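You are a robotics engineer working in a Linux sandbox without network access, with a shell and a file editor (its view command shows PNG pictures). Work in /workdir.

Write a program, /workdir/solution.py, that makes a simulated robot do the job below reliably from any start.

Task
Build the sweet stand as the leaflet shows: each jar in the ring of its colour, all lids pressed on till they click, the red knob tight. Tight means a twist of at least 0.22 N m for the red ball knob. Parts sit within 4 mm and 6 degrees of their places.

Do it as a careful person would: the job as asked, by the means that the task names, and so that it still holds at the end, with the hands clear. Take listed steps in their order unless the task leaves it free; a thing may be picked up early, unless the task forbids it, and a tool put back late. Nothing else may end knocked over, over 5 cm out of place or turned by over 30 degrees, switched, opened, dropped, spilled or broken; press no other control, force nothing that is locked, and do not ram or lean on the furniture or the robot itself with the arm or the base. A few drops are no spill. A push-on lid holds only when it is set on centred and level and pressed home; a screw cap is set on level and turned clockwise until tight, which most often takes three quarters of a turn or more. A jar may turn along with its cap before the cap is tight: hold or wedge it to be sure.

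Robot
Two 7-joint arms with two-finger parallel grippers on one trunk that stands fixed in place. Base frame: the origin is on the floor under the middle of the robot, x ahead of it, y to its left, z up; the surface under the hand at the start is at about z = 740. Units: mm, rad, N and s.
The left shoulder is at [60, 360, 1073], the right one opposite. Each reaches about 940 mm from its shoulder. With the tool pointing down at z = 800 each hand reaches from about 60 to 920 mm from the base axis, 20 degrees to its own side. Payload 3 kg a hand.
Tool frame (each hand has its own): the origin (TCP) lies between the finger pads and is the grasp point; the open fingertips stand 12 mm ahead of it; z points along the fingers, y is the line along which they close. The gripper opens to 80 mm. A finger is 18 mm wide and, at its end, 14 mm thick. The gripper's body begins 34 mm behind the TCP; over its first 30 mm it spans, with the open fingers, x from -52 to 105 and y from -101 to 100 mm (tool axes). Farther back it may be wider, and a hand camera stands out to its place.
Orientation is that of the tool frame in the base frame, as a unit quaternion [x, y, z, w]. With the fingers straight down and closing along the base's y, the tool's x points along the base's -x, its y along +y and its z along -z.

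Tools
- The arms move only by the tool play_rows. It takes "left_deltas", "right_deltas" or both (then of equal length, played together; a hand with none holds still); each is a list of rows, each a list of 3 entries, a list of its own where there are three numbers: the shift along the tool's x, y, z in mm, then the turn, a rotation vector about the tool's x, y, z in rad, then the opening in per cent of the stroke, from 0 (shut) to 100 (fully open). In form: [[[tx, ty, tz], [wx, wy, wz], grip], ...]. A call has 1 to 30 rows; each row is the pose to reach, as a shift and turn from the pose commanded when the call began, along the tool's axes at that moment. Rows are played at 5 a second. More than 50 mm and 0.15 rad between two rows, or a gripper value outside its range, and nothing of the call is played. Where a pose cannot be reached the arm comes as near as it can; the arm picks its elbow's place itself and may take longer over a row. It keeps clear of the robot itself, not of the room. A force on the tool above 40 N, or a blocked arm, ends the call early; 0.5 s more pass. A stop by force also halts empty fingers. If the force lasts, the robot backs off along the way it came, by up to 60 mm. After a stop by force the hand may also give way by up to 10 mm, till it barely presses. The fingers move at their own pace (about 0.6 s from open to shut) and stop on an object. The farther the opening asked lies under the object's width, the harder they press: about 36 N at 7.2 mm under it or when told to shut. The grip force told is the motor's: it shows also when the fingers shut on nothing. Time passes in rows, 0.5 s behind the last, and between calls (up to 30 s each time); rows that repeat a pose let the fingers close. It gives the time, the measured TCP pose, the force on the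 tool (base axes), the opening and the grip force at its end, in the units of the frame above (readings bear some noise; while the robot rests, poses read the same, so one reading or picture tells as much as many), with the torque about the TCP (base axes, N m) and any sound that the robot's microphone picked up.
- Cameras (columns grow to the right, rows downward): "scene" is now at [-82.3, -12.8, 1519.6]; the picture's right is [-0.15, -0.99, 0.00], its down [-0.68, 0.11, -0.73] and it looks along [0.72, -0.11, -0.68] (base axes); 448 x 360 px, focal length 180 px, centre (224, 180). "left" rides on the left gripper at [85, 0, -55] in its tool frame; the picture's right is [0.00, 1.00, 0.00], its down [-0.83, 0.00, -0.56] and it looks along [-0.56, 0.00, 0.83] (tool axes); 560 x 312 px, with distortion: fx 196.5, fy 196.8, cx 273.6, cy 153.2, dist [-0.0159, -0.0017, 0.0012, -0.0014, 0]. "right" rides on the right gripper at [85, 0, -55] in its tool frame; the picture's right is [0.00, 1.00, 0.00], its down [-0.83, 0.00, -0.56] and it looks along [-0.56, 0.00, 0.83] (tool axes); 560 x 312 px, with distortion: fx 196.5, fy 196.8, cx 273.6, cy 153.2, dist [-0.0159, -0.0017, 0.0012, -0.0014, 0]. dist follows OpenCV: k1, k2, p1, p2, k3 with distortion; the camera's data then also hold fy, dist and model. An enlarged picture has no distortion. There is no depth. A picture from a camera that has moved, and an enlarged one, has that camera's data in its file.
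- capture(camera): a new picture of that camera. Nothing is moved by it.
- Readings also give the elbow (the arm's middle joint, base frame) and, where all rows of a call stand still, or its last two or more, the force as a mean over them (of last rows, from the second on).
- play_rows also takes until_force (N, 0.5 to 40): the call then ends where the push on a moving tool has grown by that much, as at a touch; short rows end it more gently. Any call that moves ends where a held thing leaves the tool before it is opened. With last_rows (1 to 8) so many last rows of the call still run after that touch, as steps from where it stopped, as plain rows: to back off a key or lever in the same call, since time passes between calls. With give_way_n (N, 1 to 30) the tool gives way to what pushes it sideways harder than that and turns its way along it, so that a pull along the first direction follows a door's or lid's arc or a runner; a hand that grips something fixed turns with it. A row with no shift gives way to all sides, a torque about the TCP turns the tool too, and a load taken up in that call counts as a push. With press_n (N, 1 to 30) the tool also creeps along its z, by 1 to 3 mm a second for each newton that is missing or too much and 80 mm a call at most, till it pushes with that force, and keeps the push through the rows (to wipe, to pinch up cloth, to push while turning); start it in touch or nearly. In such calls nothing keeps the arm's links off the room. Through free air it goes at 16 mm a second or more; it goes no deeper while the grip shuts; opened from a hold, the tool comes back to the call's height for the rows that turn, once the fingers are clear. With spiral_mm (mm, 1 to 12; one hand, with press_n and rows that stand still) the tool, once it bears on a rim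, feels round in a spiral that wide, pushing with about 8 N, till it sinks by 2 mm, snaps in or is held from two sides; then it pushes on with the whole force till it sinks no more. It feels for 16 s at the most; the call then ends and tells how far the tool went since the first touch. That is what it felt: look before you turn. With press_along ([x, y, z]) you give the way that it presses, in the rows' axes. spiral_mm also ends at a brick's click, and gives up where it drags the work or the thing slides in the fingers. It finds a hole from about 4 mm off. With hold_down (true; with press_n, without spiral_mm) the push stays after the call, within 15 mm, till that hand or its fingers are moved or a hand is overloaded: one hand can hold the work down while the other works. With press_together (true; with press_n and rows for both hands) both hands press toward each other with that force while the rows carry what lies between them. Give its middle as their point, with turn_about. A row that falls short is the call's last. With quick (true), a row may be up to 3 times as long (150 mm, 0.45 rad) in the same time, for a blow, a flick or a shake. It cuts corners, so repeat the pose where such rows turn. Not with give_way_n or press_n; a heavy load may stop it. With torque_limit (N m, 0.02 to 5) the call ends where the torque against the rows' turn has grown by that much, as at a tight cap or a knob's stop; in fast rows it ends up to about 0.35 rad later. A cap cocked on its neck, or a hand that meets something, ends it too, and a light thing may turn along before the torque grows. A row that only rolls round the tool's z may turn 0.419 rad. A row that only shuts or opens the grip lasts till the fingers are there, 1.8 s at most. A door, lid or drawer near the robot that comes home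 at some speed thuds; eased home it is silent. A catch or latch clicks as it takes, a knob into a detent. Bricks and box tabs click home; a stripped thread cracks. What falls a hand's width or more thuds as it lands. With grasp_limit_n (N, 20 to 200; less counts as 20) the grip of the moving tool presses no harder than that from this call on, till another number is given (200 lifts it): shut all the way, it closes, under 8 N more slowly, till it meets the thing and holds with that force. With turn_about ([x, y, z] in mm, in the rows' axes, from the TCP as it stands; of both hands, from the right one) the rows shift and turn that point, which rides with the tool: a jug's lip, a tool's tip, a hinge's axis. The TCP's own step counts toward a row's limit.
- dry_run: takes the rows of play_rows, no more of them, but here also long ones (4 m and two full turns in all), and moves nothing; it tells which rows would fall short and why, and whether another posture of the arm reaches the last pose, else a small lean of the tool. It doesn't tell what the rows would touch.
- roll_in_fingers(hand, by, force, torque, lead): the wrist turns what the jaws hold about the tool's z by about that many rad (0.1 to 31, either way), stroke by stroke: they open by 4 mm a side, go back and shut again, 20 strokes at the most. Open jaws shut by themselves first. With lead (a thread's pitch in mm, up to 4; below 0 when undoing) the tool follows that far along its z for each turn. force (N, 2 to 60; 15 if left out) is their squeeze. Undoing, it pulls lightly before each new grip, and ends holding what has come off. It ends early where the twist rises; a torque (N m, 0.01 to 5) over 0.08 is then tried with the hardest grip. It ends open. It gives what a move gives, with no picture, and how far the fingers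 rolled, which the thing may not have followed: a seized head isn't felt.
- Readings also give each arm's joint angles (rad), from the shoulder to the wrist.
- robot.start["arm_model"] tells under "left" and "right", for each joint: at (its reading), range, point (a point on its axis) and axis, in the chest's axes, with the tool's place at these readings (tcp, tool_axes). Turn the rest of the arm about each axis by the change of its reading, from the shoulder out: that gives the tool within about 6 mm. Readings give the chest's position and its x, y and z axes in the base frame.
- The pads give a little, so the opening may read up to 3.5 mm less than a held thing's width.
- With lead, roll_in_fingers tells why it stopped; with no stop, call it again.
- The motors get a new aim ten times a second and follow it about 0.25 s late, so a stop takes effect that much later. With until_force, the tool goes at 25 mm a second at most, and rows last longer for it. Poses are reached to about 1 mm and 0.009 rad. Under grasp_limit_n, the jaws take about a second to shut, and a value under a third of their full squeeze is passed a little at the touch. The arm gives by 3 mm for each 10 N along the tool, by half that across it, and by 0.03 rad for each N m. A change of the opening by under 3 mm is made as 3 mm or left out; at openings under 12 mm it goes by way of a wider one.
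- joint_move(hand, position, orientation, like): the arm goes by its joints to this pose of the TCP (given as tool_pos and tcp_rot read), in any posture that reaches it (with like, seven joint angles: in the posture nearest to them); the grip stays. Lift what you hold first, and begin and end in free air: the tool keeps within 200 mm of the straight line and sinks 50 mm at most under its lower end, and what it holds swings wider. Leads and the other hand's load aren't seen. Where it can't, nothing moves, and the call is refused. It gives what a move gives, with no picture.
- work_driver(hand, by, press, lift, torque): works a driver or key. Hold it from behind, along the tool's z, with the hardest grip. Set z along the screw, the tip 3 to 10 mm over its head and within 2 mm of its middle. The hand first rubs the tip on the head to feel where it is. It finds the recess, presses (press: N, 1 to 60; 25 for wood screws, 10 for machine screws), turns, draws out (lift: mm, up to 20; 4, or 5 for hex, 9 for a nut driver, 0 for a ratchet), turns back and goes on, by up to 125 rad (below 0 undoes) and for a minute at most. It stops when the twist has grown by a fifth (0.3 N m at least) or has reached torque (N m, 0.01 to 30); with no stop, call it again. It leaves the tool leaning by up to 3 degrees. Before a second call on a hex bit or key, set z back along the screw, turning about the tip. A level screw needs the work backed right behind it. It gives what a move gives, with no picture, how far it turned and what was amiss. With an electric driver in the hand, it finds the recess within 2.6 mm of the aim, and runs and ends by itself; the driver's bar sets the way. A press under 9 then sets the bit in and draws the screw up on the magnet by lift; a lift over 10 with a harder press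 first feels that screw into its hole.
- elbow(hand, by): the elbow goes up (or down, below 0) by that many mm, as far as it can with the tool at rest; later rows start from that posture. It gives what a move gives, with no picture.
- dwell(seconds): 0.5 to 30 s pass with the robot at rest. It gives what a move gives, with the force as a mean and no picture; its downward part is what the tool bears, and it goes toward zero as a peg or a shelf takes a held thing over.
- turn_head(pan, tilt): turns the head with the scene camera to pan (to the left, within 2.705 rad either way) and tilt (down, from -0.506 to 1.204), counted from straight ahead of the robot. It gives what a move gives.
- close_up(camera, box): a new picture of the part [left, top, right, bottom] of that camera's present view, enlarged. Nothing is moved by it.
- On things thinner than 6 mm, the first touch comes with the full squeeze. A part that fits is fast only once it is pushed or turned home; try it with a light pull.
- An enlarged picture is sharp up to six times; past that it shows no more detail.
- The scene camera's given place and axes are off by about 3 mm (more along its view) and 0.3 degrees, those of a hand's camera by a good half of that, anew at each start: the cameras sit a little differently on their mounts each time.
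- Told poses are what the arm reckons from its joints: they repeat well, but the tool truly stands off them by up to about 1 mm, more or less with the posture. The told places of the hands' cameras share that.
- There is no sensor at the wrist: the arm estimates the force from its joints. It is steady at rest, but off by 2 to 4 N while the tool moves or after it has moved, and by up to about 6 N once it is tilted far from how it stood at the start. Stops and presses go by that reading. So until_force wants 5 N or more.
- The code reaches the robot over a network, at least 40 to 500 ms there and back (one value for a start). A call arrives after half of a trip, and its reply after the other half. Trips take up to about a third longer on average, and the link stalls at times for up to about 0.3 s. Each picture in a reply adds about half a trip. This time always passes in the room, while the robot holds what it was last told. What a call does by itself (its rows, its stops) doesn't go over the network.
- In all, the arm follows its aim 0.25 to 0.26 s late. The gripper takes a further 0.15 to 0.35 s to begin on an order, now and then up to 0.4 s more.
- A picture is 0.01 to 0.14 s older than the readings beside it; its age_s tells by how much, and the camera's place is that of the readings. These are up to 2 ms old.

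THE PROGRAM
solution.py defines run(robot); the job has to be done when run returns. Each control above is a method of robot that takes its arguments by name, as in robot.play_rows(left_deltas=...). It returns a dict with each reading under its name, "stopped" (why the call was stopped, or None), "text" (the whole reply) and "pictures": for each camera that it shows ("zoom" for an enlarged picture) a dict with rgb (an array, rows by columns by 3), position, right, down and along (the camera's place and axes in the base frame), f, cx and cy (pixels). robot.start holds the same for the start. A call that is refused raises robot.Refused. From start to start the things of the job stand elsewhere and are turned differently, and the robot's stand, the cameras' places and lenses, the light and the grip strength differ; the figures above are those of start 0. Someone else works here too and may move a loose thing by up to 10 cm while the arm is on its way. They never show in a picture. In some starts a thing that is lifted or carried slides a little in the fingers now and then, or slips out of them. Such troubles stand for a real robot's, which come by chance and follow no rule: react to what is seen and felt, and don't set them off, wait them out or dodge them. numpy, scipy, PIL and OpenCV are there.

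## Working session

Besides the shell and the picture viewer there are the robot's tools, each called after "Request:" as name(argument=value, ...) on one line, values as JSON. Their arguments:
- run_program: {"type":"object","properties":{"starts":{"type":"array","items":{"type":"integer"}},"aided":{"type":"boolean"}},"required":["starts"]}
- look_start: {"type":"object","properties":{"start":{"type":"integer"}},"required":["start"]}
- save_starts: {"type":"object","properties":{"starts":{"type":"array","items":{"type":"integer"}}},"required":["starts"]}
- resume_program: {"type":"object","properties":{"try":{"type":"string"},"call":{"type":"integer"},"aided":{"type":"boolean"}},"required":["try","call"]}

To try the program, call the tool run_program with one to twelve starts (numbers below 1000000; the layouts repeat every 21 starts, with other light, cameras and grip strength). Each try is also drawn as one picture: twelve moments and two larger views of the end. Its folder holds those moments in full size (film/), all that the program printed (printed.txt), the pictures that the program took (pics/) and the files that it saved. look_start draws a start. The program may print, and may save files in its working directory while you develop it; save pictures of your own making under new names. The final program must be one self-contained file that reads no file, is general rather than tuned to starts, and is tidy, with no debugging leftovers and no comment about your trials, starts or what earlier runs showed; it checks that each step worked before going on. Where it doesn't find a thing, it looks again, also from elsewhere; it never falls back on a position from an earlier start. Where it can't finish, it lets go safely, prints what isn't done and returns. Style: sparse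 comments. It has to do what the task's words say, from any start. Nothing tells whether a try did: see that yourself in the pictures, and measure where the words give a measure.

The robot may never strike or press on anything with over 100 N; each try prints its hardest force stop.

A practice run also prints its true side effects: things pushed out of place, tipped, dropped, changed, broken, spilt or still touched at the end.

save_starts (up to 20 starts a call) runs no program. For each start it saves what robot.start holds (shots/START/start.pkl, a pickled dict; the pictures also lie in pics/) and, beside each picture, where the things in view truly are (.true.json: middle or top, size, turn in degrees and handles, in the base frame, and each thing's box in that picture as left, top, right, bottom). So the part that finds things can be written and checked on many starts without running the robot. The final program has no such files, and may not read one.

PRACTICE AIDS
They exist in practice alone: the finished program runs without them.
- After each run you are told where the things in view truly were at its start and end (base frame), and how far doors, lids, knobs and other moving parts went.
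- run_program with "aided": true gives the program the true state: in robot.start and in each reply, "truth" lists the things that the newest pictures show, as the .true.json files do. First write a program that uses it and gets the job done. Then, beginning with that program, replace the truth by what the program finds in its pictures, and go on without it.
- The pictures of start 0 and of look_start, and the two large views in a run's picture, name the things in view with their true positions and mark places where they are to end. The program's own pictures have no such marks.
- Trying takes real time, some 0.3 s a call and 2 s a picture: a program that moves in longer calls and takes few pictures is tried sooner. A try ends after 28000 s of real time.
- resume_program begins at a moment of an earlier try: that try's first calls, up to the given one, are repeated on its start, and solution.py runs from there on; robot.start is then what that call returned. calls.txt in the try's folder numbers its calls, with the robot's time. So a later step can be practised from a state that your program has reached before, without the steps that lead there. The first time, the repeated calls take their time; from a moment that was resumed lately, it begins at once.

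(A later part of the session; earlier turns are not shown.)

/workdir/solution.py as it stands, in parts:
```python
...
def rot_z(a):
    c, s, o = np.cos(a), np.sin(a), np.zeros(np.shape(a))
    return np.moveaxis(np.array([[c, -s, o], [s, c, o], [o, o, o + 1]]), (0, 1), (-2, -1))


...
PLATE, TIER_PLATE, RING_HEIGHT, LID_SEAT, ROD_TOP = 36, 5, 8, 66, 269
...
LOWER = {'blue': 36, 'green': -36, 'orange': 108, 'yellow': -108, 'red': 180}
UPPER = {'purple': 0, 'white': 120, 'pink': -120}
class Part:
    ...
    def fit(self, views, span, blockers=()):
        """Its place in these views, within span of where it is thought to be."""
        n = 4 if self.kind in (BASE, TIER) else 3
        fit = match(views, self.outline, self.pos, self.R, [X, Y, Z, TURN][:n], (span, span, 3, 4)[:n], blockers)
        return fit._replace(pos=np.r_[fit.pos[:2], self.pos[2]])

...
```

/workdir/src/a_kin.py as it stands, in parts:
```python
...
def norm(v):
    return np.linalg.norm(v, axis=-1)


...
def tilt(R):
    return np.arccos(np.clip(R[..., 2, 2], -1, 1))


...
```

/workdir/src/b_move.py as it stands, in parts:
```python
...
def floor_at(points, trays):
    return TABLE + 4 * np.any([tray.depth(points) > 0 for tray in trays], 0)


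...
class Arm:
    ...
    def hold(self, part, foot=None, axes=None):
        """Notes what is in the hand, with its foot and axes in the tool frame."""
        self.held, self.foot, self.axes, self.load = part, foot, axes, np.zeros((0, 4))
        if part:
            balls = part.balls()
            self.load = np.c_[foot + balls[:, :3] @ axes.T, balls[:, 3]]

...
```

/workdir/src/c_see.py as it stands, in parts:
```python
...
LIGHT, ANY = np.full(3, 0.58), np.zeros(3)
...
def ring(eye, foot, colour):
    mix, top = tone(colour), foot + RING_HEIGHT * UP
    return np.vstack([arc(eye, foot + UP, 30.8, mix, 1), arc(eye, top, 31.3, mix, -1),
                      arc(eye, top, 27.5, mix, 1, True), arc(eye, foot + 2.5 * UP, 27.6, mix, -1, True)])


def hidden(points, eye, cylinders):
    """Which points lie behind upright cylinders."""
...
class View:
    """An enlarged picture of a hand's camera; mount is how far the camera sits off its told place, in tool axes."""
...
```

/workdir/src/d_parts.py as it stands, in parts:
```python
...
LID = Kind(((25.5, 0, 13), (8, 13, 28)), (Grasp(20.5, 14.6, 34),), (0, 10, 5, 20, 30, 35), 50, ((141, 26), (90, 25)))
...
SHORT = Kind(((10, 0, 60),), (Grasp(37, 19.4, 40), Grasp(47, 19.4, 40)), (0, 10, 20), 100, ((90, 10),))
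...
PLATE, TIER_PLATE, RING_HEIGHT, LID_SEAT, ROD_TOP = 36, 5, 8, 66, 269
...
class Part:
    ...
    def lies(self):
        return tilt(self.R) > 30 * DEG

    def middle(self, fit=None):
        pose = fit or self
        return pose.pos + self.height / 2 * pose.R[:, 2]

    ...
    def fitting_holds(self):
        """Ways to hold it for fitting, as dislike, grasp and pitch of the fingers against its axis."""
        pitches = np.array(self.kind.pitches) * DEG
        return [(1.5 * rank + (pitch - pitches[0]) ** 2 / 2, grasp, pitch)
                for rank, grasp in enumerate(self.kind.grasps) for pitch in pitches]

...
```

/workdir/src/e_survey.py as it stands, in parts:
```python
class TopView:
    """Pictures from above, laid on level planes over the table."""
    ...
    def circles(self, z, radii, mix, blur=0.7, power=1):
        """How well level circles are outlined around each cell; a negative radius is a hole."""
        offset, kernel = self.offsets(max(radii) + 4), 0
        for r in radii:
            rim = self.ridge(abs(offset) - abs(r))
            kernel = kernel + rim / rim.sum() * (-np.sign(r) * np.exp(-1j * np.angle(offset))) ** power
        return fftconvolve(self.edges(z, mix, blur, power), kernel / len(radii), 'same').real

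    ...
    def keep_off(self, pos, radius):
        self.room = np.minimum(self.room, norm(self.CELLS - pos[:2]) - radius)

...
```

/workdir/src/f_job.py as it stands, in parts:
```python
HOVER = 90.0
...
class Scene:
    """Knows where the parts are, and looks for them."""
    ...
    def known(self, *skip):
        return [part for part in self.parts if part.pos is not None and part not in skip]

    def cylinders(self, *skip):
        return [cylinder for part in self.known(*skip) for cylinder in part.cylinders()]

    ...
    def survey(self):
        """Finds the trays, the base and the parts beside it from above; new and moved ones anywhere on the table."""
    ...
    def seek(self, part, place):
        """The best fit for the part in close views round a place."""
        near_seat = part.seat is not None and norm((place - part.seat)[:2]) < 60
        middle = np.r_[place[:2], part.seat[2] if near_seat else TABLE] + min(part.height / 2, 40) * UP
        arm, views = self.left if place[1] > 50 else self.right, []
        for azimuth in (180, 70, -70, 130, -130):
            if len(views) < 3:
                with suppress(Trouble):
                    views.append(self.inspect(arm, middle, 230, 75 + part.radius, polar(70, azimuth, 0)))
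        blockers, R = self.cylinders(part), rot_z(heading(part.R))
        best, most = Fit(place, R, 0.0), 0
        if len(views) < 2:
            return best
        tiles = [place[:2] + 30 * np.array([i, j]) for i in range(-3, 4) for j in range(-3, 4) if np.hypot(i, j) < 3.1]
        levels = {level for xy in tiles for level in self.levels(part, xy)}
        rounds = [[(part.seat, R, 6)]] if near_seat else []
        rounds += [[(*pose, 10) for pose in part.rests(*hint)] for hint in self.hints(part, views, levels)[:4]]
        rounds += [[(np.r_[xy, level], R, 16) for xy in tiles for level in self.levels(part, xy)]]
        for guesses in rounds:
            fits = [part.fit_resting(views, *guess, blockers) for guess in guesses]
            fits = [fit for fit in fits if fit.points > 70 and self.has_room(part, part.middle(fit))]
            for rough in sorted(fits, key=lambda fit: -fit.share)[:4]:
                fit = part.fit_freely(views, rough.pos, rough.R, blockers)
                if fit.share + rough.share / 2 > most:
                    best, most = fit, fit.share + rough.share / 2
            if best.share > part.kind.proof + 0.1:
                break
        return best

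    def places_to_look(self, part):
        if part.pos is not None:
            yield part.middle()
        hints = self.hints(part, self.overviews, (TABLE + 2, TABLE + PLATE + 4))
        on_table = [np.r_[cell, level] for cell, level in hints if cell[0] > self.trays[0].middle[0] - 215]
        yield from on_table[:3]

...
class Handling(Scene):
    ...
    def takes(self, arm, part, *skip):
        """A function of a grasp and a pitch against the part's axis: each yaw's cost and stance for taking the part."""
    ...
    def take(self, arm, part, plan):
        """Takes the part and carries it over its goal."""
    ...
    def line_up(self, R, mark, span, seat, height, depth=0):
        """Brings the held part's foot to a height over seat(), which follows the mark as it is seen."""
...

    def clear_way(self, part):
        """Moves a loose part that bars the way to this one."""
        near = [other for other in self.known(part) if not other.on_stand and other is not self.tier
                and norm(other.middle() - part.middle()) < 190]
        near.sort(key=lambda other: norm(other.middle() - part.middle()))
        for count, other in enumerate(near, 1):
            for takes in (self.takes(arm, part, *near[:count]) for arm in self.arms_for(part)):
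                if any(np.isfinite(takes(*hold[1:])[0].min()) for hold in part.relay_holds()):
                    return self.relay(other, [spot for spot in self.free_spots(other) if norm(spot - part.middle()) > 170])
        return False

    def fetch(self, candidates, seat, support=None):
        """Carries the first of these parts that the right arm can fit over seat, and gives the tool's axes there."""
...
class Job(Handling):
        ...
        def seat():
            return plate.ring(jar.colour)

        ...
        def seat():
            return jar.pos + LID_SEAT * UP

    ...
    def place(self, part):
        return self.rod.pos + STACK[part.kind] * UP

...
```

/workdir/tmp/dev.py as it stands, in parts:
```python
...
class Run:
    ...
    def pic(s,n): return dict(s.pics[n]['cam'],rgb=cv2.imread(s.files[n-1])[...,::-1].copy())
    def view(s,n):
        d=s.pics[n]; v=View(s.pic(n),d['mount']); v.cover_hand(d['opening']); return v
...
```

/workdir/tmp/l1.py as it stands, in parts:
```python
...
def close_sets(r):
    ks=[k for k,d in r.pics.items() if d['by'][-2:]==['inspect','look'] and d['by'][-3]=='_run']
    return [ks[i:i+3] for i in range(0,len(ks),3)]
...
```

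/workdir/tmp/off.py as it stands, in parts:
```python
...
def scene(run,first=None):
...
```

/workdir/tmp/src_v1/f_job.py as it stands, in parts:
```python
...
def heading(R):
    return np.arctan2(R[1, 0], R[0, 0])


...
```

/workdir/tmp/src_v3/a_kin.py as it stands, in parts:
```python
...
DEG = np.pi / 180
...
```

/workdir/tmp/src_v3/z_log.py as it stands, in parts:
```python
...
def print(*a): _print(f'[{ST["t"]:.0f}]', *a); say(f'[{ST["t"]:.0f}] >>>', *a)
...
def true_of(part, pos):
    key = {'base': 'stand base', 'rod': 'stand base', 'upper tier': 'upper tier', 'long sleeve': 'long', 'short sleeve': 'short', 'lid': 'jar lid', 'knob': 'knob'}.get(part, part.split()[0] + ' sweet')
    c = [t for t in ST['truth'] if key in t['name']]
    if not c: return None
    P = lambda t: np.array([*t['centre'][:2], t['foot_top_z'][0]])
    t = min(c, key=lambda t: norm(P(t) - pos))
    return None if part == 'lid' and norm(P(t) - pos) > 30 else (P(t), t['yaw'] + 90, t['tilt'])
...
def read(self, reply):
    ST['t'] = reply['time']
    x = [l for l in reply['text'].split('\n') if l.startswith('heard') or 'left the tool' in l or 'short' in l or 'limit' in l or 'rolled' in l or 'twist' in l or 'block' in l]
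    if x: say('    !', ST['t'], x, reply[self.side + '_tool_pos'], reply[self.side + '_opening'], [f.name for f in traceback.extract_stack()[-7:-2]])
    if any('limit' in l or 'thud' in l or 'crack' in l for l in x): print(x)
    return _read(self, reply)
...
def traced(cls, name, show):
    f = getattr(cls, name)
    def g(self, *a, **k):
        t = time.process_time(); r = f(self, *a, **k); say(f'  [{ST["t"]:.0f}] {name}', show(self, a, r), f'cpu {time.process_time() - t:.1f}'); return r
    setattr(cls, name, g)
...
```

```bash
cd /workdir; export OPENBLAS_NUM_THREADS=1; python3 tmp/pt.py <<'E'
@@ f_job.py
<<<<
        lean, rise = np.arctan2(axis[:, 0], axis[:, 2]), part.kind.rise if part.on_stand else HOVER
====
        lean = np.where(abs(axis[:, 1]) < 0.5, np.arctan2(axis[:, 0], axis[:, 2]), np.nan)
        rise = part.kind.rise if part.on_stand else HOVER
>>>>
<<<<
            puts = self.puts(self.right, candidates[0], seat, candidates[0].kind.rise, support)
....
                break
====
            puts = {part: self.puts(self.right, part, seat, part.kind.rise, support) for part in candidates}
            for part in candidates:
                plan = not part.lies() and self.plan(part, part.fitting_holds(), self.takes(self.right, part), puts[part])
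                if plan:
                    part.seat = seat
                    self.take(self.right, part, plan)
                    return plan.put.R
            if not any(map(self.move_closer, candidates, puts.values())) and not any(map(self.clear_way, candidates)):
>>>>
<<<<
        lids.sort(key=lambda lid: (not lid.on_stand, -norm(lid.pos - arm.kin.shoulder)))
        R = self.line_up(self.fetch(lids, seat(), jar), jar, 3, seat, 15, LID_SEAT - 15)
====
        lids.sort(key=lambda lid: -norm(lid.pos - arm.kin.shoulder))
        fallen = [lid for lid in lids if (lid.on_stand or lid.lies()) and lid.misses < 2]
        R = self.line_up(self.fetch(fallen or lids, seat(), jar), jar, 3, seat, 15, LID_SEAT - 15)
>>>>
@@ z_log.py
<<<<
traced(Handling, 'plan', lambda s, a, r: (a[0].side, a[1].name, a[2].round().tolist(), r and [r[0].height] + [round(x / DEG) for x in (r[1].pitch, r[2].pitch, r[1].yaw, r[2].yaw)]))
====
def yp(R): return round(np.arctan2(-R[2, 0], -R[2, 2]) / DEG), round(np.arctan2(-R[0, 1], R[1, 1]) / DEG)
traced(Handling, 'plan', lambda s, a, r: (a[0].name, a[0].pos.round().tolist(), r and (r[0].height, yp(r.take.R), yp(r.put.R))))
traced(Handling, 'relay', lambda s, a, r: (a[0].name, r, a[0].pos))
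traced(Handling, 'clear_way', lambda s, a, r: (a[0].name, r))
traced(Scene, 'seek', lambda s, a, r: (a[0].name, a[1], '->', r.pos, round(tilt(r.R) / DEG), round(r.share, 2), r.points))
>>>>
<<<<
    if by == 'fit': by = f.f_back.f_code.co_name
====
    if by == 'fit': by = f.f_back.f_code.co_name
    if by in ('fit_resting', 'fit_freely'): return out
>>>>
<<<<
(a[0].name, a[0].pos, tilt(a[0].R) / DEG))
====
(a[0].name, a[0].pos, round(tilt(a[0].R) / DEG), a[0].pos is not None and true_of(a[0].name, a[0].pos)))
>>>>
E
cat > tmp/l4.py <<'E'
exec(open('/workdir/tmp/off.py').read())
exec(open('/workdir/tmp/l1.py').read().split("if __name__")[0].split('\n',1)[1])
run=sys.argv[1]; r,job=scene(run); sets=close_sets(r)
ovs=[View(r.pic(k),r.pics[k]['mount']) for k in range(sets[0][0]-9,sets[0][0])]
moved=[]
for l in open(f'/workdir/runs/{run}/log.txt'):
    if ' plan ' in l and not 'None' in l: e=eval(l.split(' plan ')[1].split(' cpu')[0]); last=min([p for p in job.known() if p.name==e[1]],key=lambda p:norm(p.pos-e[2]))
    if l.startswith('dropped'): moved.append((last,np.array(l.split('[')[1].split(']')[0].split(),float)))
for p,spot in moved: p.pos=None
job.overview=lambda s:ovs; t0=time.time(); job.survey(); print('survey',[(p.name,p.pos,p.astray) for p,_ in moved],time.time()-t0)
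for p,spot in moved:
    if p.astray: p.pos=None
for (p,spot),ks in zip(moved,sets):
    keep=p.pos; p.pos=None; t0=time.time()
    print(p.name,'spot',spot,'hints',[h.round().tolist() for h in job.places_to_look(p)],'%.0fs'%(time.time()-t0))
    it=iter([r.view(k) for k in ks]); job.inspect=lambda *a:next(it); t0=time.time()
    f=job.seek(p,spot); print('    ->',p.middle(f),round(tilt(f.R)/DEG),'%.2f'%f.share,f.points,'%.0fs'%(time.time()-t0),flush=True)
    if f.share>p.kind.proof: p.pos,p.R=f.pos,f.R
print('false searches')
for p in (Part('lid',LID),job.knob,Part('short',SHORT),job.jars['white'],job.jars['red']):
    keep=p.pos; p.pos=None; out=[]
    for (_,spot),ks in list(zip(moved,sets))[::2]:
        it=iter([r.view(k) for k in ks]); job.inspect=lambda *a:next(it); t0=time.time(); f=job.seek(p,spot); out.append(f'{f.share:.2f} {p.middle(f).round()} {tilt(f.R)/DEG:.0f} n{f.points} {time.time()-t0:.0f}s')
    print(p.name,keep,out,flush=True); p.pos=keep
E
(timeout 560 python3 tmp/l4.py 020_start3 > tmp/o1.txt 2>&1 &  timeout 560 python3 tmp/l4.py 020_start7 > tmp/o2.txt 2>&1; wait); sed 's/np.float64//g' tmp/o1.txt tmp/o2.txt
```

```text
patched 2
survey [('orange jar', array([629.38, -65.54, 740.  ]), True), ('purple jar', None, True), ('short sleeve', None, True), ('long sleeve', None, True), ('lid', None, True), ('lid', None, True), ('lid', None, True)] 10.786448240280151
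orange jar spot [620. -80. 740.] hints [[636.0, -62.0, 742.0], [660.0, -64.0, 742.0], [650.0, -42.0, 742.0]] 1s
    -> [635.73 -60.23 766.54] 90 0.57 421 14s
purple jar spot [700. 360. 740.] hints [[708.0, 358.0, 742.0], [730.0, 102.0, 742.0], [706.0, 98.0, 742.0]] 2s
    -> [719.66 369.39 767.44] 90 0.62 422 19s
short sleeve spot [600.   0. 744.] hints [[600.0, -2.0, 742.0], [644.0, -494.0, 742.0], [584.0, -20.0, 742.0]] 3s
    -> [604.38  -0.91 753.55] 91 0.89 211 23s
long sleeve spot [ 600. -160.  740.] hints [[638.0, -108.0, 742.0], [812.0, -648.0, 742.0], [890.0, -462.0, 742.0]] 5s
    -> [ 639.19 -108.79  749.3 ] 90 0.64 226 27s
lid spot [ 600. -260.  740.] hints [[830.0, -556.0, 742.0], [692.0, -518.0, 742.0], [678.0, -186.0, 780.0]] 2s
    -> [ 627.78 -286.29  754.2 ] 142 0.77 416 136s
lid spot [ 640. -540.  744.] hints [[830.0, -556.0, 742.0], [692.0, -518.0, 742.0], [678.0, -186.0, 780.0]] 1s
    -> [ 693.62 -516.07  759.14] 5 0.79 263 46s
Traceback (most recent call last):
  File "/workdir/tmp/l4.py", line 15, in <module>
    print(p.name,'spot',spot,'hints',[h.round().tolist() for h in job.places_to_look(p)],'%.0fs'%(time.time()-t0))
                                                                  ~~~~~~~~~~~~~~~~~~^^^
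  File "/workdir/src/f_job.py", line 218, in places_to_look
    hints = self.hints(part, self.overviews, (TABLE + 2, TABLE + PLATE + 4))
  File "/workdir/src/f_job.py", line 181, in hints
    fits = abs(self.levels(part, cell) - level).min(initial=9) < 5
               ~~~~~~~~~~~^^^^^^^^^^^^
  File "/workdir/src/f_job.py", line 162, in levels
    tops = [max(top for _, _, r, _, top in other.cylinders() if r > 20) - 4 for other in under]
            ~~~^^^^^^^^^^^^^^^^^^^^^^^^^^^^^^^^^^^^^^^^^^^^^^^^^^^^^^^^
ValueError: max() iterable argument is empty
survey [('yellow jar', array([613.63, -76.72, 740.  ]), True), ('orange jar', array([711.66, 351.06, 740.  ]), True), ('short sleeve', None, True), ('knob', array([ 559.99, -145.01,  740.  ]), False), ('long sleeve', None, True), ('lid', None, True), ('lid', None, True)] 11.689365148544312
yellow jar spot [ 620. -100.  740.] hints [[612.0, -76.0, 742.0], [640.0, -74.0, 742.0], [626.0, -54.0, 742.0]] 1s
    -> [618.02 -76.18 767.68] 91 0.58 426 14s
orange jar spot [700. 360. 740.] hints [[712.0, 358.0, 742.0], [740.0, 372.0, 742.0], [642.0, -72.0, 742.0]] 1s
    -> [720.12 365.41 767.32] 90 0.68 425 22s
short sleeve spot [620.   0. 744.] hints [[614.0, -2.0, 742.0], [822.0, 108.0, 742.0], [698.0, -484.0, 742.0]] 3s
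    -> [615.27   0.04 753.68] 91 0.91 211 24s
knob spot [ 600. -200.  740.] hints [[560.0, -144.0, 742.0], [628.0, -58.0, 742.0], [812.0, 120.0, 742.0]] 1s
    -> [ 558.05 -140.55  754.07] 68 0.82 161 18s
long sleeve spot [820. 100. 744.] hints [[840.0, 80.0, 742.0], [808.0, -662.0, 742.0], [826.0, 100.0, 742.0]] 5s
    -> [838.14  80.   757.64] 86 0.93 252 29s
lid spot [ 620. -300.  740.] hints [[828.0, -572.0, 742.0], [686.0, -192.0, 780.0], [820.0, -226.0, 780.0]] 1s
    -> [ 614.83 -303.42  754.35] 142 0.83 414 134s
lid spot [ 640. -540.  744.] hints [[828.0, -572.0, 742.0], [686.0, -192.0, 780.0], [820.0, -226.0, 780.0]] 1s
    -> [ 683.22 -514.17  762.53] 12 0.70 268 74s
```

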